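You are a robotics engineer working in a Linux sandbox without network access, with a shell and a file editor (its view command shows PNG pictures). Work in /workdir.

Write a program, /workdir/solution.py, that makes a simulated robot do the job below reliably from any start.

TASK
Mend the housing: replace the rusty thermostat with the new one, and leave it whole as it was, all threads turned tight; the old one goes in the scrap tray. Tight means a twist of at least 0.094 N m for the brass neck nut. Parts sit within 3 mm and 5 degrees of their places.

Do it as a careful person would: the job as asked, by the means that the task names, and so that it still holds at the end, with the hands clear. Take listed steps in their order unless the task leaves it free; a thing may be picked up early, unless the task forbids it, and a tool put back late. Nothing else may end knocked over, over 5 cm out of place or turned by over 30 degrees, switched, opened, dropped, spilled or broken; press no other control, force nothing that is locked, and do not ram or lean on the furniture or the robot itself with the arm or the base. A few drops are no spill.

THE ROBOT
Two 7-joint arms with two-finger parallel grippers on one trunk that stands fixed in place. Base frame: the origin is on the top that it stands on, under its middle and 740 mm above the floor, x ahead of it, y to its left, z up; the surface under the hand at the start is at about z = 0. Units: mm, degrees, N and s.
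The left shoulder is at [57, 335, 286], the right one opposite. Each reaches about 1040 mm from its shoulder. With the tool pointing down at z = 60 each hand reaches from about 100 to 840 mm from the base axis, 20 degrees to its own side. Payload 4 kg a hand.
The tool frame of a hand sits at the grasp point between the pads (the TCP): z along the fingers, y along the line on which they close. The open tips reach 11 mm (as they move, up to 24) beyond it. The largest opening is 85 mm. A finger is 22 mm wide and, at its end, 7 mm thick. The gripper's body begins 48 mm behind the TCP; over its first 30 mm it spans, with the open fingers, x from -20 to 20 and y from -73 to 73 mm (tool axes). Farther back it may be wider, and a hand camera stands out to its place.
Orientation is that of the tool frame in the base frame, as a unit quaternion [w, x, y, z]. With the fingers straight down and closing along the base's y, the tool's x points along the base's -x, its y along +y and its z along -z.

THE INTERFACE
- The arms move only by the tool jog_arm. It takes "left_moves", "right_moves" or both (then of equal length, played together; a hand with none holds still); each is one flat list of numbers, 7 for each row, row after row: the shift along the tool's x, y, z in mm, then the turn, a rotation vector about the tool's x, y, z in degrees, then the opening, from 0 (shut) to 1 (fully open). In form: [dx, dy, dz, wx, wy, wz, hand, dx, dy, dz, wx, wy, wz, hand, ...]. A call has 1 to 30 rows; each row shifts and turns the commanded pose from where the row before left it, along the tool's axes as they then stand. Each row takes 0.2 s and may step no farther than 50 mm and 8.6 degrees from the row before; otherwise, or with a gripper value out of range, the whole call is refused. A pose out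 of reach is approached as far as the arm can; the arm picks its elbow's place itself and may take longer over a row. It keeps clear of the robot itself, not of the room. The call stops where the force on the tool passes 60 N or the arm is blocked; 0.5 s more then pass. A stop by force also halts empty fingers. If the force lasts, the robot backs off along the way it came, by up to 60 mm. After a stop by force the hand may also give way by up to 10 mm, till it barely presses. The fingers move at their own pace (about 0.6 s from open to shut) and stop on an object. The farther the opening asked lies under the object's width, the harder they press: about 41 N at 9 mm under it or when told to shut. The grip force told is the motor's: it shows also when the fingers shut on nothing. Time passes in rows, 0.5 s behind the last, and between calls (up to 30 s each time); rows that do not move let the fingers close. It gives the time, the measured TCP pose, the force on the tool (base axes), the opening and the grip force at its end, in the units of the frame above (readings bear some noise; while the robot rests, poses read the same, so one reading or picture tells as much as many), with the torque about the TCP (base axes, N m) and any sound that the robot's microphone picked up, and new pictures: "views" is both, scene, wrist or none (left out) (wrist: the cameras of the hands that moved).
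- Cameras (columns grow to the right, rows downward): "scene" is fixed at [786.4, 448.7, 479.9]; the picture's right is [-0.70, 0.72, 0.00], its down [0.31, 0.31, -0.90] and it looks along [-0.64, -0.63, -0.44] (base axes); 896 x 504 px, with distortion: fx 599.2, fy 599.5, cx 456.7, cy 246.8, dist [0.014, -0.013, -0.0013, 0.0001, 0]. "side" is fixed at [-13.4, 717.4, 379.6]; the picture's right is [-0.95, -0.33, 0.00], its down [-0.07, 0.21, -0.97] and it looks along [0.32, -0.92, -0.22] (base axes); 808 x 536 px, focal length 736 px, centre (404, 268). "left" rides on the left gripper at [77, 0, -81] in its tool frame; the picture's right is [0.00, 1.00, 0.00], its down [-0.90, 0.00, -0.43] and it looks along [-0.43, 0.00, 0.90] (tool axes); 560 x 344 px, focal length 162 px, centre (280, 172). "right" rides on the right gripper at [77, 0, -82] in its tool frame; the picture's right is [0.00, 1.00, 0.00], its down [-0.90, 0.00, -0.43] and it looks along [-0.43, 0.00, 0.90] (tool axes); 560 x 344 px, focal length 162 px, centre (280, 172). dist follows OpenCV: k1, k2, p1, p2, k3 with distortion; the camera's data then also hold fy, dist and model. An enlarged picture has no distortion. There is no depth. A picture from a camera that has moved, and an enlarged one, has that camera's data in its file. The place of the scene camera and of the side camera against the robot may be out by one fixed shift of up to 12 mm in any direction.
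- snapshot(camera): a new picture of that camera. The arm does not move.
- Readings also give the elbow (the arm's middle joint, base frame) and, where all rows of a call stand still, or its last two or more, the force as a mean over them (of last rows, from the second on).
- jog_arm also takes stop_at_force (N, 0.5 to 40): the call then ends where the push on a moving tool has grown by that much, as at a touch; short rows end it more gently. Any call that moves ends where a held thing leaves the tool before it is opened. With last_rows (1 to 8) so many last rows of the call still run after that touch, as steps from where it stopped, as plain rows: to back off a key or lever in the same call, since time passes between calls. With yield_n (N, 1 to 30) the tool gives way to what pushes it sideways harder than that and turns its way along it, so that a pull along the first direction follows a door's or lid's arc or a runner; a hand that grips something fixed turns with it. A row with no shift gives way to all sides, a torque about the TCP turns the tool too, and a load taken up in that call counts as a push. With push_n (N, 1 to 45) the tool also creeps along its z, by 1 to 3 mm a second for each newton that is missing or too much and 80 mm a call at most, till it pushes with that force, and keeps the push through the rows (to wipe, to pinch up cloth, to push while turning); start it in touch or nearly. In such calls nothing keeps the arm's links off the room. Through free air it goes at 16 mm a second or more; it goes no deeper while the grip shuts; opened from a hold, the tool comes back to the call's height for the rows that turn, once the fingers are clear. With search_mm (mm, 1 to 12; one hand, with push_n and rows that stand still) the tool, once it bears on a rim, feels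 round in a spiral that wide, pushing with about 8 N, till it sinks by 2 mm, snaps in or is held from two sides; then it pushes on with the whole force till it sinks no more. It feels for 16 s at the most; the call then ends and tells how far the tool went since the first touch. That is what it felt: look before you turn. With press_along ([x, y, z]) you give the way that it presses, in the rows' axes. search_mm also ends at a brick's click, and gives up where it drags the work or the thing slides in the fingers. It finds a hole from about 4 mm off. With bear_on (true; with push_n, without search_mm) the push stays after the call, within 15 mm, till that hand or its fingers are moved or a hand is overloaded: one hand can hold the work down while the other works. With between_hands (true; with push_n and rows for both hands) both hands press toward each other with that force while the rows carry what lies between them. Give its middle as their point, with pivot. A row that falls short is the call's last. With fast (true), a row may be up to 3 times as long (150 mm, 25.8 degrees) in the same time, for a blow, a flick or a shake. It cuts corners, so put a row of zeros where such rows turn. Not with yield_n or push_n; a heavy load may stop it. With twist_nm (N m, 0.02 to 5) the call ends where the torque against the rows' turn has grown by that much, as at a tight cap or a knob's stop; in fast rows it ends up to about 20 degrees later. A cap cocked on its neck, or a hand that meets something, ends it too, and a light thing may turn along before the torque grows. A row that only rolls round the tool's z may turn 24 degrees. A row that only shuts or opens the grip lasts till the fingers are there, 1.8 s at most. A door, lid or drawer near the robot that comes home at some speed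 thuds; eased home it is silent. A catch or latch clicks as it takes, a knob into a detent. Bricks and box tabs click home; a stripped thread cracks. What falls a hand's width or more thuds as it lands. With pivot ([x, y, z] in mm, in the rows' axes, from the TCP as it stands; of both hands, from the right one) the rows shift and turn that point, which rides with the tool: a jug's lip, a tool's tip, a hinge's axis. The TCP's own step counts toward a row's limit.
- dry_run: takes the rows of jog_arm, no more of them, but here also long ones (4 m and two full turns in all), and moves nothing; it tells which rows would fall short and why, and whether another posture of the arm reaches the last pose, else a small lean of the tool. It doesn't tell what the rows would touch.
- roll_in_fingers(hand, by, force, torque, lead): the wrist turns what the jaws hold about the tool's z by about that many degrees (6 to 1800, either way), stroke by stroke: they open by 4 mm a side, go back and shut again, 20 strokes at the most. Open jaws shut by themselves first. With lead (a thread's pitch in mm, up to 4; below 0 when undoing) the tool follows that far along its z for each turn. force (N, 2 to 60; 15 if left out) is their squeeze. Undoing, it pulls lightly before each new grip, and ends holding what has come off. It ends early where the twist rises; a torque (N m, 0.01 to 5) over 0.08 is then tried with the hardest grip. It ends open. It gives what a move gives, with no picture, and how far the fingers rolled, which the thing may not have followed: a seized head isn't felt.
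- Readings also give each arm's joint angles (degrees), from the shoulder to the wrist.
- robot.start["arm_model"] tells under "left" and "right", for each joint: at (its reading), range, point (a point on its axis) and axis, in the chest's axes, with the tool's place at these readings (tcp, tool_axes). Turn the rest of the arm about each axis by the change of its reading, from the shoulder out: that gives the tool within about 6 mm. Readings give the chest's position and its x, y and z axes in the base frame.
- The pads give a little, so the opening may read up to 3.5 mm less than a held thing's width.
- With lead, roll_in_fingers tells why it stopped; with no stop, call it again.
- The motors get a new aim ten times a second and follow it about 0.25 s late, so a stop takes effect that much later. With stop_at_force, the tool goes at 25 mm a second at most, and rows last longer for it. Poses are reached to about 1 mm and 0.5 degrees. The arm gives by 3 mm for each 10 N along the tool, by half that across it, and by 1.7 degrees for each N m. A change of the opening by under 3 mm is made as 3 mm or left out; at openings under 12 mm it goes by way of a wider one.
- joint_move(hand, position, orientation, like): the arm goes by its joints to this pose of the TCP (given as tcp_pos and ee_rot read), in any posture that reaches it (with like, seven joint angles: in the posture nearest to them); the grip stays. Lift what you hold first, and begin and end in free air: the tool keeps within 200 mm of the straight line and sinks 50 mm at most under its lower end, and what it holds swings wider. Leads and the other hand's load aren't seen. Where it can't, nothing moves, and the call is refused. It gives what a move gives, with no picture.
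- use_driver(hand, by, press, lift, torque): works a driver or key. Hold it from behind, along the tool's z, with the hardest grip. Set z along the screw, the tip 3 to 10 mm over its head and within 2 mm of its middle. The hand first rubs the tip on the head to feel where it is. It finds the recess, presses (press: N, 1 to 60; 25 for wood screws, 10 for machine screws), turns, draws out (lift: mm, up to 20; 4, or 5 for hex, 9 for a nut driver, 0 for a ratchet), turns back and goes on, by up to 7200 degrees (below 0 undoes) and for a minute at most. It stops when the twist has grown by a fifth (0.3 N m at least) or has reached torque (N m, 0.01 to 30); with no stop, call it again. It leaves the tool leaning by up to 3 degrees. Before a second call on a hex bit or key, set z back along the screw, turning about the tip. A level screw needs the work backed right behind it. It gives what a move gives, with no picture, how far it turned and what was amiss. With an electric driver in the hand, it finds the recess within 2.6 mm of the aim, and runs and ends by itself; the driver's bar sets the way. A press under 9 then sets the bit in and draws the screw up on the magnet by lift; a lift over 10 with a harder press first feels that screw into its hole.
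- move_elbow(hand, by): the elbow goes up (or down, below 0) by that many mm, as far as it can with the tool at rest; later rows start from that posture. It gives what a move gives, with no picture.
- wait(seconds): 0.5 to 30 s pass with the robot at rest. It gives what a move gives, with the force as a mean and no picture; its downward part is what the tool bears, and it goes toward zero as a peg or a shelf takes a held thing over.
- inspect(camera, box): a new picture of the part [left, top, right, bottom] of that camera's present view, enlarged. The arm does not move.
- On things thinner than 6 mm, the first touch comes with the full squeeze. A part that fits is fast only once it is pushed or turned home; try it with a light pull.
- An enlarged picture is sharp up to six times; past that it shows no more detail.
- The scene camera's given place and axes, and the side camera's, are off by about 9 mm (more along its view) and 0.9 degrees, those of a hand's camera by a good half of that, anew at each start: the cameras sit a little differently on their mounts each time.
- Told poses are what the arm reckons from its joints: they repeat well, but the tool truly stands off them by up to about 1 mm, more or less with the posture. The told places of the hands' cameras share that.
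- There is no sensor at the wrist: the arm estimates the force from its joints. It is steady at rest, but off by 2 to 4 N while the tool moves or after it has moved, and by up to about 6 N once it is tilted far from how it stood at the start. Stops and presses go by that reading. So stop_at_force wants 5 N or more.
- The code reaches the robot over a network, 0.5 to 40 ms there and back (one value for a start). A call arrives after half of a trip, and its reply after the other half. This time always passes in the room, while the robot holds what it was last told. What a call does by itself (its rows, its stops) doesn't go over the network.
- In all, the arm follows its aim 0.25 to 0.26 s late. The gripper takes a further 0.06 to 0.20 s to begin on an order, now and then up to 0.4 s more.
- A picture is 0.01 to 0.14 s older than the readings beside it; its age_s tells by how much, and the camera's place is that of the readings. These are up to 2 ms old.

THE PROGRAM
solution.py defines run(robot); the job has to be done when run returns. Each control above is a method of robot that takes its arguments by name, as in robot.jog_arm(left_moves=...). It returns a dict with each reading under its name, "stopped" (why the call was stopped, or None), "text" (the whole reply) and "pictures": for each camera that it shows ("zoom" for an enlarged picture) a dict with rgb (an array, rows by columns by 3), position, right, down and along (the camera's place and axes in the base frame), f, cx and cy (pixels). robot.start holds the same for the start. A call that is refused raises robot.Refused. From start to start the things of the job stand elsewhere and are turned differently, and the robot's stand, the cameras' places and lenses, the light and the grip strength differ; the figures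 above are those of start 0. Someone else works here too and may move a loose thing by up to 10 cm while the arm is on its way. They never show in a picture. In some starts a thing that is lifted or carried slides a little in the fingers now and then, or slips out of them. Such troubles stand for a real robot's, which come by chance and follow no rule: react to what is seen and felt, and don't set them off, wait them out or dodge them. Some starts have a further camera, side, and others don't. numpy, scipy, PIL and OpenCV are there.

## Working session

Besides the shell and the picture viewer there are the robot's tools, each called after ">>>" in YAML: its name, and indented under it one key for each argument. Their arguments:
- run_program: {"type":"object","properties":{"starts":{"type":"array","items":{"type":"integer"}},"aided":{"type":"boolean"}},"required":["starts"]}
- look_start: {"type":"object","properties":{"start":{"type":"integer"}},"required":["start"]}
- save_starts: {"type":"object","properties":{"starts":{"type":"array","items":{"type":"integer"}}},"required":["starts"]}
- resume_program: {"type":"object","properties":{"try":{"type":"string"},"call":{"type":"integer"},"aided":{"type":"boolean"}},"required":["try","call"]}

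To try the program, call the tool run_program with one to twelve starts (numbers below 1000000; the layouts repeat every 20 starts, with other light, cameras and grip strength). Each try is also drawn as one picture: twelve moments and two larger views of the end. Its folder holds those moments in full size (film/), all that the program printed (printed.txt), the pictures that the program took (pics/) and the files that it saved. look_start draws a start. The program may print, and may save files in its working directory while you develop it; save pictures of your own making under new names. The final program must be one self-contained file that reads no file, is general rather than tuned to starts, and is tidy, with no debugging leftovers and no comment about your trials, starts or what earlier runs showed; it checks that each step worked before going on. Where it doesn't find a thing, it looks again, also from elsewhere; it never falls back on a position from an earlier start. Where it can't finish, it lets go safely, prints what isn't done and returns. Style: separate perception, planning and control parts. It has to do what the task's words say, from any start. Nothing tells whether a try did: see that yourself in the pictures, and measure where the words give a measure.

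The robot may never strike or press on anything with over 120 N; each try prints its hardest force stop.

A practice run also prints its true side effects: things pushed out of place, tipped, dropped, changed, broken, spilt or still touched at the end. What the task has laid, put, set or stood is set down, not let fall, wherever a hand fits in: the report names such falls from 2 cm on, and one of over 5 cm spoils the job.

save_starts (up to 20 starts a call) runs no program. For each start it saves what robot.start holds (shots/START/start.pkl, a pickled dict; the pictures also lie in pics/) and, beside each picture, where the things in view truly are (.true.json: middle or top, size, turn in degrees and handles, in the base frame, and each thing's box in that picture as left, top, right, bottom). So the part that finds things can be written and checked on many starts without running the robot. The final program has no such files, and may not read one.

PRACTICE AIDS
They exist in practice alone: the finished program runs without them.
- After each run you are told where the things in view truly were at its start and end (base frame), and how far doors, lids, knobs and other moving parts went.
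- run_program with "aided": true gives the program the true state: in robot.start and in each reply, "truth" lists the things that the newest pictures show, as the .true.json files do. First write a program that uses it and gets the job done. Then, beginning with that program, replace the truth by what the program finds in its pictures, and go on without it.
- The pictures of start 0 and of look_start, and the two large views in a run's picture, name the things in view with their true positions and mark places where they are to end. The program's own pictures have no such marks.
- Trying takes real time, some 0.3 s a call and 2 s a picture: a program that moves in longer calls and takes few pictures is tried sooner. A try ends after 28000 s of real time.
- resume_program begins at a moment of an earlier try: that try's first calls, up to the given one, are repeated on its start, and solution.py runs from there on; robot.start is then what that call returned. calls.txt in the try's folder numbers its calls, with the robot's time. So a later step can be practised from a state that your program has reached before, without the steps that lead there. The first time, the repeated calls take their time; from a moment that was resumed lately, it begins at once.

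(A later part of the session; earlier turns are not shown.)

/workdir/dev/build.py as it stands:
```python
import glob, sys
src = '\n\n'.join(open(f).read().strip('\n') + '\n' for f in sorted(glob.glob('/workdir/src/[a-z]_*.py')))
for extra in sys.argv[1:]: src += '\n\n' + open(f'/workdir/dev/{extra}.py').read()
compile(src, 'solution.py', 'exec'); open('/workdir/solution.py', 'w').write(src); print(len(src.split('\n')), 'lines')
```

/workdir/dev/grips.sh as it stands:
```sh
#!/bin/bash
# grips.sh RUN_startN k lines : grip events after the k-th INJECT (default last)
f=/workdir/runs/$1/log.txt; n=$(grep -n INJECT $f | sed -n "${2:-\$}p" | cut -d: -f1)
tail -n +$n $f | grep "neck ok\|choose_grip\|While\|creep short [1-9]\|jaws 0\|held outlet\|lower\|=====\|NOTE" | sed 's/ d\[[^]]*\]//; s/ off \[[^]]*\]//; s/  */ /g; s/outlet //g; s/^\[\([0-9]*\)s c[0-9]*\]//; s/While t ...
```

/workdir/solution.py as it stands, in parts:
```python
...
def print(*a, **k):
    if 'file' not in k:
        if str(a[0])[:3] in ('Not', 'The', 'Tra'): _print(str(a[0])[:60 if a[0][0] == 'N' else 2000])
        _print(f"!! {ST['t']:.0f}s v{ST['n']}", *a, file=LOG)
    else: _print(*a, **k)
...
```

```bash
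cd /workdir && python dev/build.py && awk 'length>120' src/*.py | wc -l && python -c "import solution; print('import ok')" && grep -n "open(\|pickle\|truth\|INJECT\|import " solution.py; dev/grips.sh 032_start454 '$' 40 160; tail -5 runs/032_start454/printed.txt
```

```text
1809 lines
0
import ok
6:import itertools
8:import cv2
9:import numpy as np
10:from scipy.spatial import ConvexHull, cKDTree
11:from scipy.spatial.transform import Rotation
!! 443s v58 : slip
 v60 see neck ok q0.62 [429 -33. 66] yaw -0 tilt 1 err [166 -12 69] 76 tt 121
 v64 fallen neck ok q0.72 [291 -20 44] yaw 133 tilt 121 err [ 1 0 -0] -149 tt 121
 CG left d130 [268 -18 91. ] yaw 87 lean 32 width 10
 v66 see neck ok q0.73 [291 -20 45] yaw 132 tilt 121 err [ 1 -0 0] -150 tt 121
 CG left d130 [268 -19 91] yaw 87 lean 32 width 10
 jaws 0 gap 10 force 40.0
 v68 held neck ok q0.56 [291. -20 74] yaw 132 tilt 121 err [0 0. 0] -149 tt 121
 v69 held neck ok q0.55 [249 11. 74] yaw -179 tilt 89 err [ 0. -0 -0] -89 tt 90
 creep short 14 l [255 10 101] yaw 89 lean 0 gap 10 j [ 61 26 3 117 -2 37 34]
 lower high 0.3
 v76 fallen neck ok q0.77 [230 11 44] yaw 134 tilt 121 err [ 0 -0. -0] -150 tt 121
 CG left d91 [211 12. 48] yaw -1 lean 15 width 49
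 v78 see neck ok q0.72 [231. 11 45. ] yaw 134 tilt 121 err [ 0 -0 -0] -150 tt 121
 CG left d91 [212. 11 49] yaw -1 lean 15 width 49
 creep short 41 l [200 12. 89] yaw -1 lean 15 gap 68 j [ 78 25 -1 128 34 28 72]
!! 516s v79 : the hand met something on its way to the neck
 CG left d102 [215 11 49] yaw -1 lean 0 width 49
 v80 see neck ok q0.67 [230 10 45. ] yaw 127 tilt 121 err [ 0 -0 -0] -149 tt 121
 CG left d101 [215 12 49] yaw -8 lean 0 width 49
 creep short 46 l [215 13 96. ] yaw -8 lean 1 gap 68 j [ 50 27 -18 120 15 36 109]
!! 532s v81 : the hand met something on its way to the neck
 CG left d115 [211 12 49] yaw 172 lean 15 width 49
 v82 see neck ok q0.68 [230 9 45. ] yaw 126 tilt 121 err [ 0 0 -0. ] -149 tt 121
 CG left d115 [211 13. 49] yaw 170 lean 15 width 49
 creep short 37 l [202. 15 85] yaw 170 lean 15 gap 68 j [ 97 26 24 131 10 20 -75]
!! 553s v83 : the hand met something on its way to the neck
 CG left d90 [211 13. 49] yaw -10 lean 15 width 49
 v84 see neck ok q0.68 [230 21 44] yaw 83 tilt 124 err [ 0 -0 -0] -178 tt 123
 CG left d93 [212 23 48] yaw -8 lean 15 width 49
 creep short 29 l [205 25 76] yaw -8 lean 15 gap 68 j [ 81 25 6 132 35 20 79]
!! 572s v85 : the hand met something on its way to the neck
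 CG left d93 [212 23 48] yaw -8 lean 15 width 49
 v86 see neck ok q0.65 [230 21 44] yaw 83 tilt 124 err [ 0 -0 -0] -179 tt 123
 CG left d93 [212 23 48] yaw -8 lean 15 width 49
 creep short 29 l [205 24 77. ] yaw -7 lean 15 gap 68 j [ 79 25 2 132 38 22 75]
!! 589s v87 : the hand met something on its way to the neck
 CG left d118 [212 23 48] yaw 172 lean 15 width 49
 v88 see neck ok q0.66 [230 21 44] yaw 82 tilt 124 err [ 0 -0 -0] 179 tt 123
 CG left d118 [212 23 48] yaw 173 lean 15 width 49
Not done: fit the outlet neck; screw the first nut on; screw
```

```bash
cd /workdir && cat src/h_job.py
```

```text
# ---------------------------------------------------------------- the job

STROKES = round((THREAD_START - NUT_SEAT) / PITCH * 6)


def get_ready(worker):
    bench = worker.bench
    for hand in worker.hands:
        if hand is not worker.hand:
            worker.park(hand)
    bench.furnish(worker.find_housing())
    bench.furnish(worker.calibrate(bench.housing.pose))
    worker.survey_board()
    for item in (bench.tray, bench.new):
        worker.find(item)


def look_at_stud(worker, nut, stud):
    """Brings the hand over a stud and measures the nut on it; returns the heading at mid-stroke."""
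    bench = worker.bench
    place = bench.on_stud(stud, THREAD_START + NUT.grip + 28).p
    worker.use(min(worker.hands, key=lambda hand: (hand is not worker.hand) + strain(
        hand.side, pointing_down(place, easy_yaw(hand.side, place))) // UNREACHABLE * 2))
    middle = stroke_middle(worker.hand.side, bench.housing.pose, stud)
    worker.go(pointing_down(place, middle), NUT.opening)
    worker.track_housing()
    view = worker.hand.look(bench.on_stud(stud, NUT_SEAT + 3).p, 20)
    nut.pose = recognise_on_stud(bench.on_stud(stud, NUT_SEAT), view)
    if not nut.pose:
        raise Mishap(f"{nut} is not on its stud")
    return middle


def grip_on_stud(worker, nut, stud, lead=0):
    """Grips the nut on a stud by those flats that are nearest to lead degrees past mid-stroke."""
    middle = look_at_stud(worker, nut, stud)
    yaw = wrap(nut.pose.yaw + 90, middle + lead, 60)
    place = nut.pose.p + [0, 0, NUT.grip]
    worker.grip(nut, pointing_down(place, yaw), NUT.width)
    return Spanner(worker.hand, place, yaw, middle)


def strokes_to_top(nut):
    return round((THREAD_START - nut.pose.p[2]) / PITCH * 6)


def stud_of(worker, nut):
    """The stud that a nut sits on; None if it is held or lies elsewhere."""
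    if worker.load is nut:
        return None
    worker.find(nut)
    return worker.bench.stud_under(nut.pose)


def take_nut_off(worker, nut):
    stud = stud_of(worker, nut)
    if stud:
        spanner = grip_on_stud(worker, nut, stud)
        spanner.finish_stroke(1)
        spanner.strokes(1, min(strokes_to_top(nut), STROKES) - 5)
        for _ in range(16):
            if spanner.comes_away():
                break
            spanner.strokes(1, 1)
        else:
            raise Mishap(f"{nut} does not come off")
        worker.take_up(nut, worker.hand.aim @ NUT.holds()[0].inverse(), 15)
    worker.pick(nut)
    worker.lay_aside()


def take_neck_off(worker):
    if not worker.load:
        worker.survey_board()
    worker.pick(worker.bench.neck)
    worker.lay_aside()


def in_tray(bench):
    return (abs(bench.tray.pose.inverse() @ bench.old.pose.p) < [50, 40, 33]).all()


def place_in_tray(worker):
    """The easiest pose for the old thermostat on the tray's floor."""
    tray = worker.bench.tray.pose
    options = []
    for offset in box(span(26, 13), span(16, 16), [4 + OLD_THERMOSTAT.foot]):
        cost, pose = worker.easiest_turn(Pose.level(tray @ offset, tray.yaw), 45)
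        options.append((cost + 0.3 * length(offset[:2]), pose))
    cost, pose = cheapest(options)
    if cost > UNREACHABLE:
        raise Mishap("the scrap tray is out of reach")
    return pose


def track_tray(worker):
    """Measures the tray from where the hand is, or else looks for it; returns whether it was in its place."""
    tray = worker.bench.tray
    pose = tray.pose = worker.examine(tray, tray.pose, 10, turn=8, tilt=0.5)
    worker.find(tray)
    return pose is not None


def scrap_old_thermostat(worker):
    bench = worker.bench
    worker.find(bench.tray)
    if worker.missed and bench.old.pose and in_tray(bench):
        return
    worker.pick(bench.old, bench.tray.pose.raised(4 + OLD_THERMOSTAT.foot))
    worker.go(worker.tool_for(place_in_tray(worker)).raised(45))
    if not track_tray(worker):
        raise Mishap("the scrap tray is not where it was")
    worker.set_down(place_in_tray(worker))
    track_tray(worker)
    if not in_tray(bench):
        raise Mishap(f"{bench.old} is not in the tray")


def check_scrap(worker):
    """Makes sure that the old thermostat is still in the tray."""
    bench = worker.bench
    if not worker.load:
        next(worker.stations())
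        for item in (bench.tray, bench.old):
            item.pose = item.pose and worker.examine(item, item.pose, 10, turn=15)
            worker.find(item)
    if worker.load or not in_tray(bench):
        scrap_old_thermostat(worker)


def sits_in(bench, item, height):
    off = bench.housing.pose.raised(height).inverse() @ item.pose
    return length(off.p[:2]) < 2.6 and abs(off.p[2]) < 1.8 and off.tilt < 2.5


def fit_part(worker, item, height, depth, rim):
    bench = worker.bench
    worker.pick(item, bench.housing.pose.raised(height))
    _, goal = worker.easiest_turn(bench.housing.pose.raised(height), item.thing.period)
    worker.fit_in(bench.housing.pose.inverse() @ goal, depth, rim)
    worker.release()
    worker.track_housing()
    if not sits_in(bench, item, height):
        raise Mishap(f"{item} does not sit right")


def start_thread(worker, nut, stud):
    """Puts a nut on its stud and turns it back, then forth, until a pull shows that it has caught."""
    bench = worker.bench
    worker.pick(nut, bench.on_stud(stud, THREAD_START))
    hand = worker.hand
    middle = stroke_middle(hand.side, bench.housing.pose, stud)
    upright = pointing_down((0, 0, 0), middle) @ worker.held
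    worker.fit_in(bench.housing.pose.inverse() @ bench.on_stud(stud, THREAD_START, upright.yaw), 2.5, 2.5)
    for _ in range(3):
        axis = hand.aim @ worker.held
        turns = [*np.arange(10, 31, 20), *np.arange(10, -31, -20)]
        start = wrap(hand.aim.yaw, middle) - middle
        hand.work([(worker.tool_for(axis.raised(-1.2) @ Pose.level((0, 0, 0), turn - start)), SHUT) for turn in turns])
        hand.work([(hand.aim.raised(1), SHUT)])
        spanner = Spanner(hand, [*axis.p[:2], THREAD_START + NUT.grip - 0.2], middle - 30, middle)
        if not spanner.comes_away():
            nut.pose, worker.load = bench.on_stud(stud, THREAD_START), None
            return spanner
        hand.creep(hand.aim.raised(-12), 6)
        hand.feel_for_hole()
    raise Mishap(f"{nut} does not catch its thread")


def screw_nut_on(worker, nut, stud):
    if stud_of(worker, nut) == stud:
        spanner = grip_on_stud(worker, nut, stud)
        if spanner.comes_away():
            worker.take_up(nut, nut.pose.raised(4), 15)
            raise Mishap(f"{nut} had not caught its thread")
        spanner.finish_stroke(-1)
        spanner.strokes(-1, STROKES - strokes_to_top(nut) - 8)
    else:
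        spanner = start_thread(worker, nut, stud)
        spanner.strokes(-1, STROKES - 3)
    spanner.turn_home(0.45)
    nut.pose = worker.bench.on_stud(stud, NUT_SEAT)
    worker.hand.jaws(NUT.opening)
    worker.hand.rise(35)


def tighten_nut(worker, nut, stud):
    spanner = grip_on_stud(worker, nut, stud, lead=10)
    spanner.turn_home(0.8)
    twist, error = spanner.holding_twist()
    worker.hand.rise(35)
    look_at_stud(worker, nut, stud)
    if twist - 1.5 * error < TIGHT or nut.pose.p[2] > NUT_SEAT + 1.5:
        raise Mishap(f"{nut} is not surely tight on its seat")
    print(f"Tightened {nut} to {twist:.2f} +- {error:.2f} N m.")


def steps(bench):
    """The job: what each step is called, the function that does it, and its arguments."""
    nuts = list(zip(bench.nuts, STUDS))
    return [("find the housing, the tray and the new thermostat", get_ready, ()),
            *[(f"take {nut} off", take_nut_off, (nut,)) for nut in bench.nuts],
            ("take the outlet neck off", take_neck_off, ()),
            ("put the rusty thermostat in the scrap tray", scrap_old_thermostat, ()),
            ("fit the new thermostat", fit_part, (bench.new, THERMOSTAT_SEAT, 29, 4)),
            ("fit the outlet neck", fit_part, (bench.neck, NECK_SEAT, 20, 20)),
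            *[(f"screw {nut} on", screw_nut_on, (nut, stud)) for nut, stud in nuts],
            *[(f"tighten {nut}", tighten_nut, (nut, stud)) for nut, stud in nuts],
            ("see that the rusty thermostat is in the scrap tray", check_scrap, ())]


def persist(worker, name, step, arguments, tries=10):
    """Does a step, and gets clear and does it again after each mishap; False if it never works."""
    for attempt in range(tries):
        try:
            if attempt:
                worker.recover()
            if attempt % 3 == 2 and worker.load:
                worker.lay_aside()
            step(worker, *arguments)
            return True
        except (Mishap, ValueError, cv2.error, worker.hand.robot.Refused) as mishap:
            print(f"While trying to {name}: {mishap}")
    return False


def withdraw(worker):
    """Sets down what is still held, and takes the hand up and away."""
    worker.recover()
    if worker.load:
        worker.lay_aside()
    worker.climb(worker.hand)


def let_go(worker):
    """Lowers the load where it is until it bears, and leaves it there."""
    hand = worker.hand
    if worker.load:
        hand.creep(hand.aim.raised(BOARD_TOP - hand.aim.p[2]), 6)
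        hand.jaws(min(hand.gap + worker.load.thing.spare, OPEN))
        worker.load = None
    worker.climb(hand)


def run(robot):
    worker = Worker(robot)
    remaining = steps(worker.bench)
    while remaining and persist(worker, *remaining[0]):
        del remaining[0]
    if not persist(worker, "get the hand clear", withdraw, ()):
        persist(worker, "let go", let_go, ())
    print("Not done: " + "; ".join(name for name, _, _ in remaining) if remaining else "The housing is mended.")
```

```bash
cd /workdir && cp -r src src_033 && cp solution.py dev/solution_033.py
```

```text
(no output)
```

>>> run_program:
  starts: [540,541,542,543,544,545,546,547,548,549,550,551]

```text
start 540: the program ran to its end; ended at 920 s after 537 calls; force stops 0; side effects: none; picture: runs/033_start540/film.png
truly, at the start (base frame, mm): new thermostat middle [397.0, 87.0, 35.0], turned -8.0 degrees; outlet neck middle [218.0, 20.0, 107.0], turned -90.0 degrees; brass neck nut middle [217.0, 75.0, 81.0], turned -90.0 degrees; brass neck nut middle [217.0, -35.0, 81.0], turned -90.0 degrees; scrap tray top [340.0, -185.0, 16.0], turned -90.0 degrees; thermostat leaflet middle [550.0, 20.0, 133.0], turned -90.0 degrees; scrap tray middle [340.0, -185.0, 26.0], turned -90.0 degrees; thermostat job board middle [290.0, 20.0, 20.0], turned -90.0 degrees; water housing middle [217.0, 20.0, 49.0], turned -90.0 degrees
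truly, at the end (base frame, mm): new thermostat middle [217.0, 20.0, 59.0], turned -90.0 degrees; outlet neck middle [218.0, 20.0, 107.0], turned -90.0 degrees; brass neck nut middle [217.0, 75.0, 81.0], turned 9.0 degrees; brass neck nut middle [217.0, -35.0, 81.0], turned -42.0 degrees; rusty thermostat middle [340.0, -186.0, 39.0], turned -90.0 degrees; scrap tray top [340.0, -185.0, 16.0], turned -90.0 degrees; water housing middle [217.0, 20.0, 49.0], turned -90.0 degrees; thermostat leaflet middle [550.0, 20.0, 133.0], turned -90.0 degrees; thermostat job board middle [290.0, 20.0, 20.0], turned -90.0 degrees
While trying to screw the first nut on: the nut does not follow the fingers
Tightened the first nut to 0.27 +- 0.02 N m.
Tightened the second nut to 0.29 +- 0.02 N m.
The housing is mended.

start 541: the program ran to its end; ended at 918 s after 503 calls; force stops 0; side effects: none; picture: runs/033_start541/film.png
truly, at the start (base frame, mm): new thermostat middle [398.0, 166.0, 35.0], turned -132.0 degrees; outlet neck middle [218.0, 20.0, 107.0], turned -90.0 degrees; brass neck nut middle [217.0, 75.0, 81.0], turned -90.0 degrees; brass neck nut middle [217.0, -35.0, 81.0], turned -90.0 degrees; scrap tray top [340.0, -185.0, 16.0], turned -90.0 degrees; scrap tray middle [340.0, -185.0, 26.0], turned -90.0 degrees; thermostat leaflet middle [554.0, 10.0, 133.0], turned -90.0 degrees; thermostat job board middle [290.0, 20.0, 20.0], turned -90.0 degrees; water housing middle [217.0, 20.0, 49.0], turned -90.0 degrees
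truly, at the end (base frame, mm): new thermostat middle [216.0, 19.0, 59.0], turned -90.0 degrees; outlet neck middle [218.0, 19.0, 107.0], turned -90.0 degrees; brass neck nut middle [217.0, 75.0, 81.0], turned -55.0 degrees; brass neck nut middle [217.0, -35.0, 81.0], turned -105.0 degrees; rusty thermostat middle [344.0, -186.0, 39.0], turned -90.0 degrees; scrap tray top [340.0, -185.0, 16.0], turned -90.0 degrees; water housing middle [217.0, 20.0, 49.0], turned -90.0 degrees; thermostat leaflet middle [554.0, 10.0, 133.0], turned -90.0 degrees; thermostat job board middle [290.0, 20.0, 20.0], turned -90.0 degrees
While trying to screw the first nut on: the fingers did not close well on the first nut
Tightened the first nut to 0.32 +- 0.02 N m.
Tightened the second nut to 0.33 +- 0.03 N m.
The housing is mended.

start 542: the program ran to its end; ended at 902 s after 528 calls; force stops 0; side effects: none; picture: runs/033_start542/film.png
truly, at the start (base frame, mm): new thermostat middle [395.0, 79.0, 35.0], turned 177.0 degrees; outlet neck middle [268.0, 20.0, 107.0], turned -90.0 degrees; brass neck nut middle [267.0, 75.0, 81.0], turned -90.0 degrees; brass neck nut middle [267.0, -35.0, 81.0], turned -90.0 degrees; scrap tray top [390.0, -185.0, 16.0], turned -90.0 degrees; thermostat leaflet middle [600.0, 20.0, 133.0], turned -90.0 degrees; thermostat job board middle [340.0, 20.0, 20.0], turned -90.0 degrees; water housing middle [267.0, 20.0, 49.0], turned -90.0 degrees; scrap tray middle [390.0, -185.0, 26.0], turned -90.0 degrees
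truly, at the end (base frame, mm): new thermostat middle [267.0, 20.0, 59.0], turned 90.0 degrees; outlet neck middle [268.0, 21.0, 107.0], turned -90.0 degrees; brass neck nut middle [267.0, 75.0, 81.0], turned -55.0 degrees; brass neck nut middle [267.0, -35.0, 81.0], turned -46.0 degrees; rusty thermostat middle [390.0, -186.0, 39.0], turned -90.0 degrees; scrap tray top [390.0, -185.0, 16.0], turned -90.0 degrees; water housing middle [267.0, 20.0, 49.0], turned -90.0 degrees; thermostat leaflet middle [600.0, 20.0, 133.0], turned -90.0 degrees; thermostat job board middle [340.0, 20.0, 20.0], turned -90.0 degrees
While trying to screw the second nut on: the nut does not follow the fingers
Tightened the first nut to 0.25 +- 0.02 N m.
Tightened the second nut to 0.28 +- 0.02 N m.
The housing is mended.

start 543: the program ran to its end; ended at 911 s after 508 calls; force stops 0; side effects: none; picture: runs/033_start543/film.png
truly, at the start (base frame, mm): new thermostat middle [391.0, 167.0, 35.0], turned -152.0 degrees; outlet neck middle [218.0, 20.0, 107.0], turned -90.0 degrees; brass neck nut middle [217.0, 75.0, 81.0], turned -90.0 degrees; brass neck nut middle [217.0, -35.0, 81.0], turned -90.0 degrees; scrap tray top [340.0, -185.0, 16.0], turned -90.0 degrees; scrap tray middle [340.0, -185.0, 26.0], turned -90.0 degrees; thermostat leaflet middle [550.0, 20.0, 133.0], turned -90.0 degrees; thermostat job board middle [290.0, 20.0, 20.0], turned -90.0 degrees; water housing middle [217.0, 20.0, 49.0], turned -90.0 degrees
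truly, at the end (base frame, mm): new thermostat middle [217.0, 19.0, 59.0], turned -90.0 degrees; outlet neck middle [217.0, 20.0, 107.0], turned -90.0 degrees; brass neck nut middle [217.0, 75.0, 81.0], turned -53.0 degrees; brass neck nut middle [216.0, -35.0, 81.0], turned -165.0 degrees; rusty thermostat middle [339.0, -186.0, 39.0], turned -90.0 degrees; scrap tray top [340.0, -185.0, 16.0], turned -90.0 degrees; water housing middle [217.0, 20.0, 49.0], turned -90.0 degrees; thermostat leaflet middle [550.0, 20.0, 133.0], turned -90.0 degrees; thermostat job board middle [290.0, 20.0, 20.0], turned -90.0 degrees
While trying to tighten the first nut: the first nut is not surely tight on its seat
Tightened the first nut to 0.20 +- 0.02 N m.
Tightened the second nut to 0.24 +- 0.03 N m.
The housing is mended.

start 544: the program ran to its end; ended at 888 s after 511 calls; force stops 0; side effects: none; picture: runs/033_start544/film.png
truly, at the start (base frame, mm): new thermostat middle [351.0, 294.0, 35.0], turned 136.0 degrees; outlet neck middle [218.0, 20.0, 107.0], turned -90.0 degrees; brass neck nut middle [217.0, 75.0, 81.0], turned -90.0 degrees; brass neck nut middle [217.0, -35.0, 81.0], turned -90.0 degrees; scrap tray top [340.0, -185.0, 16.0], turned -90.0 degrees; scrap tray middle [340.0, -185.0, 26.0], turned -90.0 degrees; thermostat leaflet middle [550.0, 20.0, 133.0], turned -90.0 degrees; thermostat job board middle [290.0, 20.0, 20.0], turned -90.0 degrees; water housing middle [217.0, 20.0, 49.0], turned -90.0 degrees
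truly, at the end (base frame, mm): new thermostat middle [216.0, 20.0, 59.0], turned 90.0 degrees; outlet neck middle [218.0, 19.0, 107.0], turned -90.0 degrees; brass neck nut middle [217.0, 75.0, 81.0], turned -56.0 degrees; brass neck nut middle [217.0, -35.0, 81.0], turned -47.0 degrees; rusty thermostat middle [340.0, -185.0, 39.0], turned -90.0 degrees; scrap tray top [340.0, -185.0, 16.0], turned -90.0 degrees; water housing middle [217.0, 20.0, 49.0], turned -90.0 degrees; thermostat leaflet middle [550.0, 20.0, 133.0], turned -90.0 degrees; thermostat job board middle [290.0, 20.0, 20.0], turned -90.0 degrees
While trying to screw the first nut on: the nut does not follow the fingers
Tightened the first nut to 0.29 +- 0.02 N m.
Tightened the second nut to 0.32 +- 0.03 N m.
The housing is mended.

start 545: the program ran to its end; ended at 860 s after 441 calls; force stops 0; side effects: none; picture: runs/033_start545/film.png
truly, at the start (base frame, mm): new thermostat middle [457.0, 110.0, 35.0], turned 35.0 degrees; outlet neck middle [530.0, -32.0, 107.0], turned 0.0 degrees; brass neck nut middle [475.0, -33.0, 81.0], turned 0.0 degrees; brass neck nut middle [585.0, -33.0, 81.0], turned 0.0 degrees; scrap tray top [735.0, 90.0, 16.0], turned 0.0 degrees; thermostat leaflet middle [493.0, 306.0, 133.0], turned 0.0 degrees; water housing middle [530.0, -33.0, 49.0], turned 0.0 degrees; thermostat job board middle [530.0, 40.0, 20.0], turned 0.0 degrees
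truly, at the end (base frame, mm): new thermostat middle [529.0, -33.0, 59.0], turned 0.0 degrees; outlet neck middle [530.0, -32.0, 107.0], turned 0.0 degrees; brass neck nut middle [475.0, -33.0, 81.0], turned 96.0 degrees; brass neck nut middle [585.0, -33.0, 81.0], turned 166.0 degrees; rusty thermostat middle [722.0, 90.0, 39.0], turned 0.0 degrees; scrap tray top [735.0, 90.0, 16.0], turned 0.0 degrees; water housing middle [530.0, -33.0, 49.0], turned 0.0 degrees; thermostat job board middle [530.0, 40.0, 20.0], turned 0.0 degrees; thermostat leaflet middle [493.0, 306.0, 133.0], turned 0.0 degrees
Tightened the first nut to 0.31 +- 0.02 N m.
Tightened the second nut to 0.24 +- 0.02 N m.
The housing is mended.

start 546: the program ran to its end; ended at 831 s after 437 calls; force stops 0; side effects: none; picture: runs/033_start546/film.png
truly, at the start (base frame, mm): new thermostat middle [415.0, 263.0, 36.0], turned -56.0 degrees; outlet neck middle [268.0, 20.0, 107.0], turned -90.0 degrees; brass neck nut middle [267.0, 75.0, 81.0], turned -90.0 degrees; brass neck nut middle [267.0, -35.0, 81.0], turned -90.0 degrees; scrap tray top [390.0, -185.0, 16.0], turned -90.0 degrees; scrap tray middle [390.0, -185.0, 26.0], turned -90.0 degrees; water housing middle [267.0, 20.0, 49.0], turned -90.0 degrees; thermostat leaflet middle [600.0, 20.0, 133.0], turned -90.0 degrees; thermostat job board middle [340.0, 20.0, 20.0], turned -90.0 degrees
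truly, at the end (base frame, mm): new thermostat middle [267.0, 20.0, 59.0], turned -90.0 degrees; outlet neck middle [268.0, 21.0, 107.0], turned -90.0 degrees; brass neck nut middle [267.0, 76.0, 81.0], turned -51.0 degrees; brass neck nut middle [267.0, -34.0, 81.0], turned -160.0 degrees; rusty thermostat middle [389.0, -185.0, 39.0], turned -90.0 degrees; scrap tray top [390.0, -185.0, 16.0], turned -90.0 degrees; water housing middle [267.0, 21.0, 49.0], turned -90.0 degrees; thermostat leaflet middle [600.0, 20.0, 133.0], turned -90.0 degrees; thermostat job board middle [340.0, 20.0, 20.0], turned -90.0 degrees
Tightened the first nut to 0.22 +- 0.03 N m.
Tightened the second nut to 0.24 +- 0.03 N m.
The housing is mended.

start 547: the program ran to its end; ended at 850 s after 449 calls; force stops 0; side effects: none; picture: runs/033_start547/film.png
truly, at the start (base frame, mm): new thermostat middle [352.0, 138.0, 35.0], turned -127.0 degrees; outlet neck middle [218.0, 20.0, 107.0], turned -90.0 degrees; brass neck nut middle [217.0, 75.0, 81.0], turned -90.0 degrees; brass neck nut middle [217.0, -35.0, 81.0], turned -90.0 degrees; scrap tray top [340.0, -185.0, 16.0], turned -90.0 degrees; scrap tray middle [340.0, -185.0, 26.0], turned -90.0 degrees; thermostat leaflet middle [550.0, 20.0, 133.0], turned -90.0 degrees; thermostat job board middle [290.0, 20.0, 20.0], turned -90.0 degrees; water housing middle [217.0, 20.0, 49.0], turned -90.0 degrees
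truly, at the end (base frame, mm): new thermostat middle [217.0, 21.0, 59.0], turned -90.0 degrees; outlet neck middle [218.0, 21.0, 107.0], turned -90.0 degrees; brass neck nut middle [217.0, 76.0, 81.0], turned -50.0 degrees; brass neck nut middle [217.0, -34.0, 81.0], turned -161.0 degrees; rusty thermostat middle [340.0, -185.0, 39.0], turned -90.0 degrees; scrap tray top [340.0, -185.0, 16.0], turned -90.0 degrees; water housing middle [217.0, 21.0, 49.0], turned -90.0 degrees; thermostat leaflet middle [550.0, 20.0, 133.0], turned -90.0 degrees; thermostat job board middle [290.0, 20.0, 20.0], turned -90.0 degrees
Tightened the first nut to 0.23 +- 0.03 N m.
Tightened the second nut to 0.30 +- 0.02 N m.
The housing is mended.

start 548: the program ran to its end; ended at 853 s after 455 calls; force stops 0; side effects: none; picture: runs/033_start548/film.png
truly, at the start (base frame, mm): new thermostat middle [379.0, 122.0, 35.0], turned -115.0 degrees; outlet neck middle [218.0, 20.0, 107.0], turned -90.0 degrees; brass neck nut middle [217.0, 75.0, 81.0], turned -90.0 degrees; brass neck nut middle [217.0, -35.0, 81.0], turned -90.0 degrees; scrap tray top [340.0, -185.0, 16.0], turned -90.0 degrees; thermostat leaflet middle [553.0, -34.0, 133.0], turned -90.0 degrees; scrap tray middle [340.0, -185.0, 26.0], turned -90.0 degrees; thermostat job board middle [290.0, 20.0, 20.0], turned -90.0 degrees; water housing middle [217.0, 20.0, 49.0], turned -90.0 degrees
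truly, at the end (base frame, mm): new thermostat middle [217.0, 20.0, 59.0], turned -90.0 degrees; outlet neck middle [218.0, 20.0, 107.0], turned -90.0 degrees; brass neck nut middle [217.0, 75.0, 82.0], turned -45.0 degrees; brass neck nut middle [217.0, -35.0, 82.0], turned -35.0 degrees; rusty thermostat middle [340.0, -186.0, 39.0], turned -90.0 degrees; scrap tray top [340.0, -185.0, 16.0], turned -90.0 degrees; water housing middle [217.0, 20.0, 49.0], turned -90.0 degrees; thermostat job board middle [290.0, 20.0, 20.0], turned -90.0 degrees; thermostat leaflet middle [553.0, -34.0, 133.0], turned -90.0 degrees
While trying to screw the first nut on: stopped in row 13 (left hand): the held thing left the tool
Tightened the first nut to 0.25 +- 0.02 N m.
Tightened the second nut to 0.24 +- 0.02 N m.
The housing is mended.

start 549: the program ran to its end; ended at 844 s after 435 calls; force stops 0; side effects: none; picture: runs/033_start549/film.png
truly, at the start (base frame, mm): new thermostat middle [262.0, 58.0, 35.0], turned -147.0 degrees; outlet neck middle [530.0, -32.0, 107.0], turned 0.0 degrees; brass neck nut middle [475.0, -33.0, 81.0], turned 0.0 degrees; brass neck nut middle [585.0, -33.0, 81.0], turned 0.0 degrees; scrap tray top [735.0, 90.0, 16.0], turned 0.0 degrees; thermostat leaflet middle [530.0, 300.0, 133.0], turned 0.0 degrees; thermostat job board middle [530.0, 40.0, 20.0], turned 0.0 degrees; water housing middle [530.0, -33.0, 49.0], turned 0.0 degrees; scrap tray middle [735.0, 90.0, 26.0], turned 0.0 degrees
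truly, at the end (base frame, mm): new thermostat middle [530.0, -33.0, 59.0], turned 180.0 degrees; outlet neck middle [531.0, -31.0, 107.0], turned 0.0 degrees; brass neck nut middle [475.0, -32.0, 81.0], turned 39.0 degrees; brass neck nut middle [585.0, -32.0, 81.0], turned 112.0 degrees; rusty thermostat middle [723.0, 90.0, 39.0], turned 45.0 degrees; scrap tray top [735.0, 91.0, 16.0], turned 0.0 degrees; water housing middle [530.0, -32.0, 49.0], turned 0.0 degrees; thermostat leaflet middle [530.0, 300.0, 133.0], turned 0.0 degrees; thermostat job board middle [530.0, 40.0, 20.0], turned 0.0 degrees
Tightened the first nut to 0.20 +- 0.02 N m.
Tightened the second nut to 0.27 +- 0.02 N m.
The housing is mended.

start 550: the program ran to its end; ended at 844 s after 436 calls; force stops 0; side effects: none; picture: runs/033_start550/film.png
truly, at the start (base frame, mm): new thermostat middle [405.0, 117.0, 35.0], turned 72.0 degrees; outlet neck middle [430.0, -32.0, 107.0], turned 0.0 degrees; brass neck nut middle [375.0, -33.0, 81.0], turned 0.0 degrees; brass neck nut middle [485.0, -33.0, 81.0], turned 0.0 degrees; scrap tray top [635.0, 90.0, 16.0], turned 0.0 degrees; thermostat leaflet middle [430.0, 300.0, 133.0], turned 0.0 degrees; water housing middle [430.0, -33.0, 49.0], turned 0.0 degrees; thermostat job board middle [430.0, 40.0, 20.0], turned 0.0 degrees
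truly, at the end (base frame, mm): new thermostat middle [430.0, -34.0, 59.0], turned 0.0 degrees; outlet neck middle [430.0, -33.0, 107.0], turned 0.0 degrees; brass neck nut middle [375.0, -33.0, 81.0], turned 94.0 degrees; brass neck nut middle [485.0, -33.0, 81.0], turned 44.0 degrees; rusty thermostat middle [636.0, 90.0, 39.0], turned 0.0 degrees; scrap tray top [635.0, 90.0, 16.0], turned 0.0 degrees; water housing middle [430.0, -33.0, 49.0], turned 0.0 degrees; thermostat leaflet middle [430.0, 300.0, 133.0], turned 0.0 degrees; thermostat job board middle [430.0, 40.0, 20.0], turned 0.0 degrees
Tightened the first nut to 0.28 +- 0.02 N m.
Tightened the second nut to 0.32 +- 0.02 N m.
The housing is mended.

start 551: the program ran to its end; ended at 836 s after 434 calls; force stops 0; side effects: none; picture: runs/033_start551/film.png
truly, at the start (base frame, mm): new thermostat middle [397.0, 285.0, 35.0], turned -162.0 degrees; outlet neck middle [218.0, 20.0, 107.0], turned -90.0 degrees; brass neck nut middle [217.0, 75.0, 81.0], turned -90.0 degrees; brass neck nut middle [217.0, -35.0, 81.0], turned -90.0 degrees; scrap tray top [340.0, -185.0, 16.0], turned -90.0 degrees; thermostat leaflet middle [550.0, 20.0, 133.0], turned -90.0 degrees; scrap tray middle [340.0, -185.0, 26.0], turned -90.0 degrees; thermostat job board middle [290.0, 20.0, 20.0], turned -90.0 degrees; water housing middle [217.0, 20.0, 49.0], turned -90.0 degrees
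truly, at the end (base frame, mm): new thermostat middle [216.0, 20.0, 59.0], turned 90.0 degrees; outlet neck middle [218.0, 20.0, 107.0], turned -90.0 degrees; brass neck nut middle [217.0, 75.0, 82.0], turned -48.0 degrees; brass neck nut middle [217.0, -35.0, 81.0], turned -38.0 degrees; rusty thermostat middle [339.0, -185.0, 39.0], turned -90.0 degrees; scrap tray top [340.0, -185.0, 16.0], turned -90.0 degrees; water housing middle [217.0, 20.0, 49.0], turned -90.0 degrees; thermostat leaflet middle [550.0, 20.0, 133.0], turned -90.0 degrees; thermostat job board middle [290.0, 20.0, 20.0], turned -90.0 degrees
Tightened the first nut to 0.21 +- 0.02 N m.
Tightened the second nut to 0.19 +- 0.02 N m.
The housing is mended.
```

View /workdir/runs/033_start548/film.png

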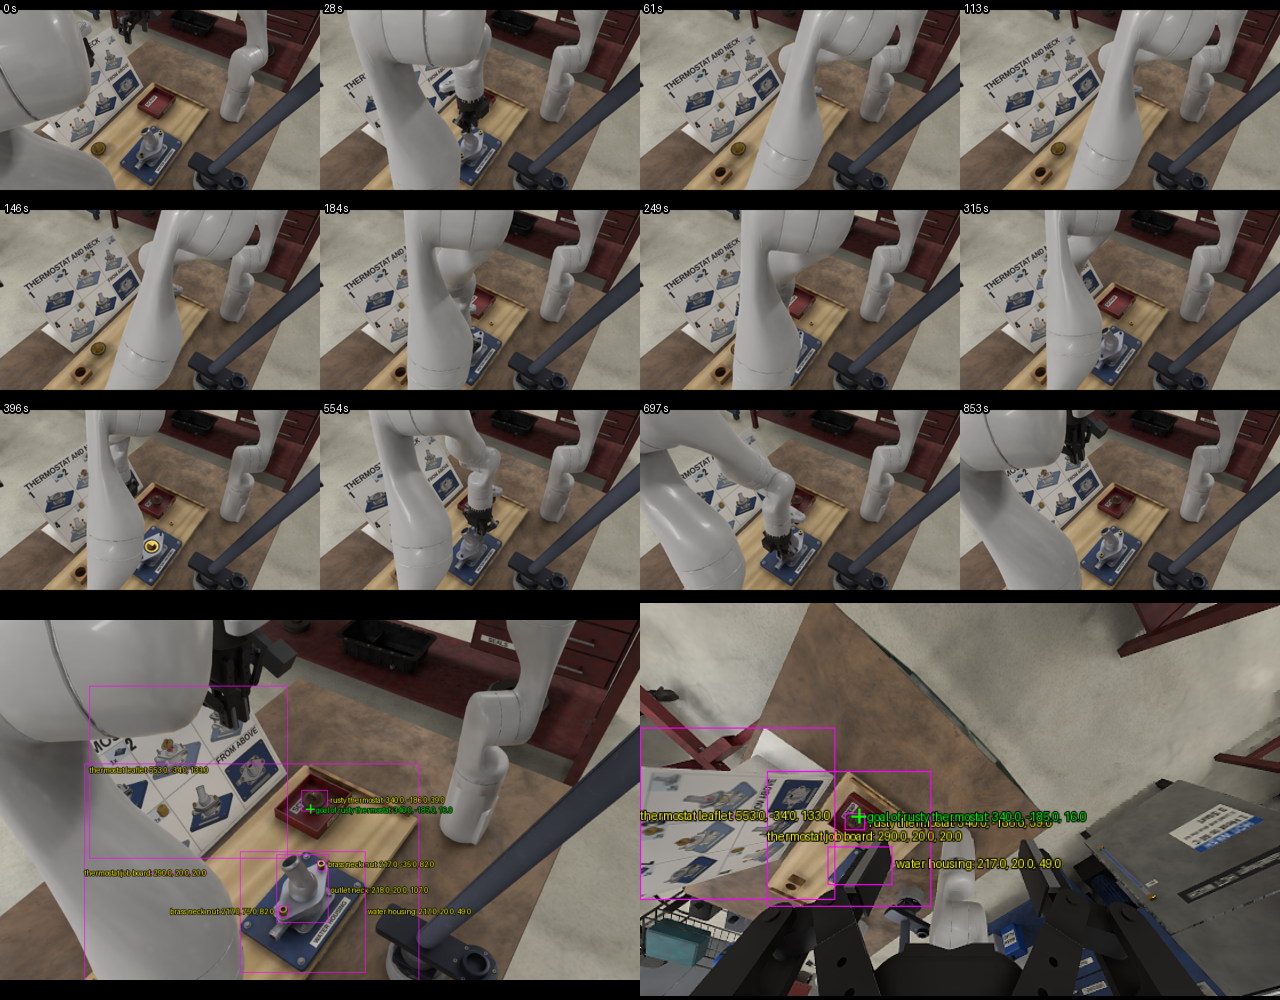

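```bash
cd /workdir && ls runs/033_start548 && ls runs/033_start548/film && ls runs/033_start548/pics | tail -8 && cat src/b_things.py
```

```text
calls.txt
film
film.png
pics
printed.txt
solution.py
00_0s.png
01_28s.png
02_61s.png
03_113s.png
04_146s.png
05_184s.png
06_249s.png
07_315s.png
08_396s.png
09_554s.png
10_697s.png
11_853s.png
497_zoom.json
497_zoom.png
499_left.json
499_left.png
500_zoom.json
500_zoom.png
501_zoom.json
501_zoom.png
# ---------------------------------------------------------------- the things

# Colour cues: weights on log red, green and blue that give more inside an edge than outside.
ANY = (0, 0, 0)
LIGHT = (1 / 3, 1 / 3, 1 / 3)
DARK = (-1 / 3, -1 / 3, -1 / 3)
BLUE = (-0.5, 0, 0.5)
RED = (0.6, -0.6, 0)
BRASS = (0, 0.6, -0.6)
BRASS_TINT = ((-0.12, 0.4), (0.2, 3), (-9, 9))

CAMERA = Pose([77, 0, -81.8], rotation([0, -25.46, 0]) @ rotation([0, 0, 90]))
CHECK_GAP = 25.5

# Measures in the housing's frame: its origin is on the table, the studs lie along x, the spout leans to y.
BOARD_TOP, PLATE_TOP = 12.0, 23.0
BOARD = Pose([0, 73, 0])
STUDS = (55, -55)
THERMOSTAT_SEAT, NECK_SEAT = 59.5, 75.0
NUT_SEAT, THREAD_START, PITCH = 81.5, 89.0, 1.25
TIGHT = 0.094


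def along(corners, count, closed=True):
    """Evenly spaced points of a polygon, and its direction at each."""
    corners = np.vstack([corners, corners[:1]]) if closed else np.asarray(corners, float)
    sides = np.diff(corners, axis=0)
    lengths = np.linalg.norm(sides, axis=1) + 1e-9
    ends = np.cumsum(lengths)
    at = (np.arange(count) + 0.5) / count * ends[-1]
    side = np.searchsorted(ends, at)
    ways = sides[side] / lengths[side, None]
    return corners[side + 1] - ways * (ends[side] - at)[:, None], ways


class Rim:
    """The edge of a face, anticlockwise seen from the side that it faces."""

    def __init__(self, corners, cue, count, facing=(0, 0, 1), closed=True):
        self.points, self.ways = along(corners, count, closed)
        self.cue, self.facing = cue, np.array(facing, float)

    def sample(self, eye):
        sight = eye - self.points
        shown = sight @ self.facing > 0.15 * np.linalg.norm(sight, axis=1)
        return self.points[shown], self.ways[shown]


class Solid:
    """A convex part.  Its outline depends on where it is seen from, and it hides what lies behind it."""

    def __init__(self, corners, cue, count):
        self.corners, self.cue, self.count = np.vstack(corners), cue, count
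        self.planes = np.unique(ConvexHull(self.corners).equations.round(2), axis=0)

    def sample(self, eye):
        sight = self.corners - eye
        ahead = sight.mean(0) / length(sight.mean(0))
        side = np.cross(ahead, np.eye(3)[np.argmin(abs(ahead))])
        side /= length(side)
        flat = sight @ np.c_[side, np.cross(side, ahead)] / np.maximum(sight @ ahead, 1.0)[:, None]
        order = cv2.convexHull(1000 * flat.astype(np.float32), returnPoints=False)[:, 0]
        return along(self.corners[order], self.count)

    def hides(self, points, eye):
        outside = points @ self.planes[:, :3].T + self.planes[:, 3] + 0.9
        rate = (eye - points) @ self.planes[:, :3].T + 1e-9
        crossing = -outside / rate
        return np.where(rate < 0, crossing, 0).max(1) < np.where(rate > 0, crossing, 1).min(1)


def rims(corners, cue, count):
    """The edges of a face and of its mirror image below the origin."""
    return [Rim(corners, cue, count), Rim(corners * [1, -1, -1], cue, count, (0, 0, -1))]


def rounded(half_x, half_y, radius, z):
    return np.vstack([circle(radius, z, corner[:2], 6, 180 + 90 * i, 90)
                      for i, corner in enumerate(rectangle(half_x - radius, half_y - radius, z))])


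def tip_reach(gap):
    """How far the finger tips stand beyond the grasp point."""
    return 24.5 - 13.5 * (gap / 85) ** 2


def finger_solids(gap):
    """Boxes in the tool's frame that cover what the hand's own camera sees of the hand."""
    tip, half = tip_reach(gap), gap / 2
    solids = [box((-21, 21), (-73, 73), (-78, -46))]
    for side in (-1, 1):
        solids.append(box((-11.5, 11.5), (side * (half - 0.2), side * (half + 8.5)), (tip - 40, tip + 0.8)))
        solids.append(box((-14, 14), (side * (half + 4), side * (half + 17)), (tip - 45, tip - 7)))
        solids.append(np.vstack([box((-20, 20), (side * half, side * (half + 28)), [tip - 36]),
                                 box((-20, 20), (side * 5, side * 75), [-60])]))
    return solids


class Thing:
    """A kind of thing: how it looks, the room that it takes, and how it is held.

    tint bounds its log(red / green), log(green / blue) and log brightness against those of the board,
    and it counts as seen when the share sure of its edges shows.
    Its origin stands foot above what it rests on.  It is gripped across its own x,
    with the grasp point grip above its origin, and is width wide there.
    Its waist, a height and a width, can be gripped from any side.
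    lies are the ways in which it comes to rest: each a tilt, and the sides that may be down.
    """

    def __init__(self, edges, bulk=(), tint=None, sure=0.6, size=0, period=360,
                 foot=0, grip=0, width=0, waist=None, lies=()):
        self.edges, self.tint, self.sure, self.size, self.period = edges, tint, sure, size, period
        self.solids = [edge for edge in edges if isinstance(edge, Solid)]
        self.bulk = np.vstack([np.zeros((0, 3)), *bulk])
        self.foot, self.grip, self.width, self.waist = foot, grip, width, waist
        self.spare = 10 + size / 15
        self.opening = width + self.spare
        self.lies = [Pose.turn([0, tilt, 0]) @ Pose.turn([0, 0, -side]) for tilt, sides in lies for side in sides]

    def holds(self):
        """The poses of the tool, in the thing's frame, in which it can be gripped."""
        return [pointing_down([0, 0, self.grip], 90 + turn) for turn in range(0, 360, min(self.period, 180))]


def flange(z):
    points = np.vstack([circle(37, z, count=48)] + [circle(12, z, (x, 0), 24) for x in STUDS])
    return points[cv2.convexHull(points[:, :2].astype(np.float32), returnPoints=False)[:, 0]]


def bridge_edges():
    """The two legs that carry a thermostat's bridge, and the arch that they make with it."""
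    legs = [Rim([[k * x, k * y, z] for x, y, z in line], ANY, 8, (0, 0.93 * k, 0.38), False)
            for k in (1, -1) for line in ([(6, 9, 22.1), (6, 14.8, 7.9)], [(-6, 14.8, 7.9), (-6, 9, 22.1)])]
    arch = [(14.8, 7.9), (9, 22.1), (-9, 22.1), (-14.8, 7.9)]
    return legs + [Rim([[6 * k, k * y, z] for y, z in arch], ANY, 30, (k, 0, -0.4), False) for k in (1, -1)]


def finger_edges(side):
    """The face of one finger that its camera sees, at an opening of CHECK_GAP."""
    lines = [((14.4, 17), (14.4, -13.4), LIGHT, 14), ((15.4, -13.4), (18.4, -13.4), ANY, 6),
             ((19.4, -13.4), (19.4, 10), LIGHT, 12), ((18.9, 20.4), (13.9, 20.4), ANY, 8),
             ((22.4, 12), (19.9, 12), DARK, 5), ((24.9, -5), (24.9, 6), DARK, 6)]
    return [Rim([[11, side * y, z] for y, z in (a, b)][::side], cue, count, (1, 0, 0), False)
            for a, b, cue, count in lines]


def thermostat(tint):
    return Thing([Solid([circle(26.9, 2.6), circle(26.9, 4.6)], ANY, 60), Rim(circle(23.8, 4.8), LIGHT, 50),
                  Rim(circle(17, 4.8), ANY, 24), Rim(rectangle(6, 9, 22.1), ANY, 40),
                  Rim(circle(1.9, 22.6), ANY, 14), *bridge_edges(),
                  Solid([rectangle(4.5, 14.5, z) for z in (3.5, -19.5)] + [circle(12.2, -19.5, count=16)], ANY, 30),
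                  Rim(circle(23.8, 2.4)[::-1], LIGHT, 50, (0, 0, -1)), Rim(circle(6, -23)[::-1], ANY, 20, (0, 0, -1))],
                 [circle(27, 4, count=16), circle(12, -23, count=8), rectangle(6, 9, 23)],
                 tint, size=54, period=180, foot=23, grip=35.5, width=12.2, waist=(3.6, 53),
                 lies=[(0, [0]), (30, (0, 90)), (62, range(0, 180, 30)), (90, (0, 90)), (136, range(0, 180, 45)),
                       (180, [0])])


# What stands on and behind the board, in the board's frame: a block, two rails and the leaflet.
FIXTURES = [box(span(24, 8) - 200, span(24, 8) + 77, [BOARD_TOP, 42]),
            *[box([x - 9, x + 9], span(140, 10), [BOARD_TOP, 32]) for x in (-301, 301)]]
LEAFLET = np.vstack([box(span(320, 16), [163 + 0.4 * z], [z]) for z in range(0, 280, 12)])

FINGERS = Thing(finger_edges(1) + finger_edges(-1))
HOUSING = Thing([Solid([rounded(100, 70, 8.5, z) for z in (BOARD_TOP, PLATE_TOP)], BLUE, 200),
                 Rim(rectangle(55.05, 7.1, 24.4, (0, -57.9)), LIGHT, 60)],
                [along(rectangle(100, 70, PLATE_TOP), 90)[0], rectangle(88, 58, 29),
                 along(rectangle(46, 40, 34), 32)[0], along(flange(65), 48)[0], circle(20, 65, count=8),
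                 box(STUDS, [0], [75, 85]), box([-85, -78, -70], [-10, 0, 10], [52])],
                tint=((-1, -0.13), (-1.5, -0.32), (-9, 9)), size=200, foot=-BOARD_TOP)
TRAY = Thing([Solid([rectangle(64.8, 54.6, z) for z in (0, 28)], RED, 120),
              Rim(rectangle(61.8, 51.6, 28), ANY, 60)],
             [along(rectangle(63, 53, 28), 48)[0]], tint=((0.22, 2), (-1, -0.12), (-9, 9)), size=130, period=180)
NUT = Thing([Solid([circle(7.5, z, count=6) for z in (-5.3, 5.3)]
                     + [circle(6.26, z, count=18) for z in (-6.55, 6.55)], BRASS, 60),
             *rims(circle(6.26, 6.55), ANY, 30), *rims(circle(4.24, 6.55), DARK, 30)],
            [circle(7.5, z, count=6) for z in (-6.5, 6.5)],
            tint=BRASS_TINT, sure=0.68, size=16, period=60, foot=6.5, grip=19.5, width=12.8, waist=(0, 14),
            lies=[(0, [0]), (90, [0])])
MOUTH = Pose([0, 25.2, 63.9], rotation([-35.2, 0, 0]))
NECK = Thing([Rim(flange(-0.8), ANY, 100), Solid([flange(-0.8), flange(-9.2)], ANY, 60),
              *[Rim(circle(4.5, 0, (x, 0)), DARK, 16) for x in STUDS],
              Solid([circle(r, z, count=20) for r, z in ((24.9, 0), (24.9, 19.5), (22.2, 27), (17, 33))], ANY, 40),
              Solid([MOUTH @ circle(16.9, z, count=20) for z in (-3.5, -42)], ANY, 40),
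              Solid([MOUTH @ circle(r, z, count=20) for r, z in ((16.5, 0), (18.4, -3.2), (18.4, -6))], ANY, 44),
              Rim(MOUTH @ circle(13.6, 0), DARK, 30, MOUTH.R[:, 2])],
             [along(flange(z), 36)[0] for z in (0, -10)] + [0.7 * along(flange(-7), 20)[0], circle(25, 24, count=16)]
             + [MOUTH @ circle(18, z, count=16) for z in (-2, -20)],
             tint=((-0.3, -0.03), (-0.5, -0.14), (-0.5, 9)),
             size=134, foot=10, grip=33, width=48.3, waist=(18, 49),
             lies=[(0, [0]), (16, range(0, 360, 60)), *[(tilt, (64, 90, 116)) for tilt in (89, 101)],
                   *[(tilt, (-63, -90, -117)) for tilt in (106, 121)], (139, [-90])])
NEW_THERMOSTAT = thermostat(BRASS_TINT)
OLD_THERMOSTAT = thermostat(((0.11, 0.28), (-0.17, 0.05), (-9, 9)))
```

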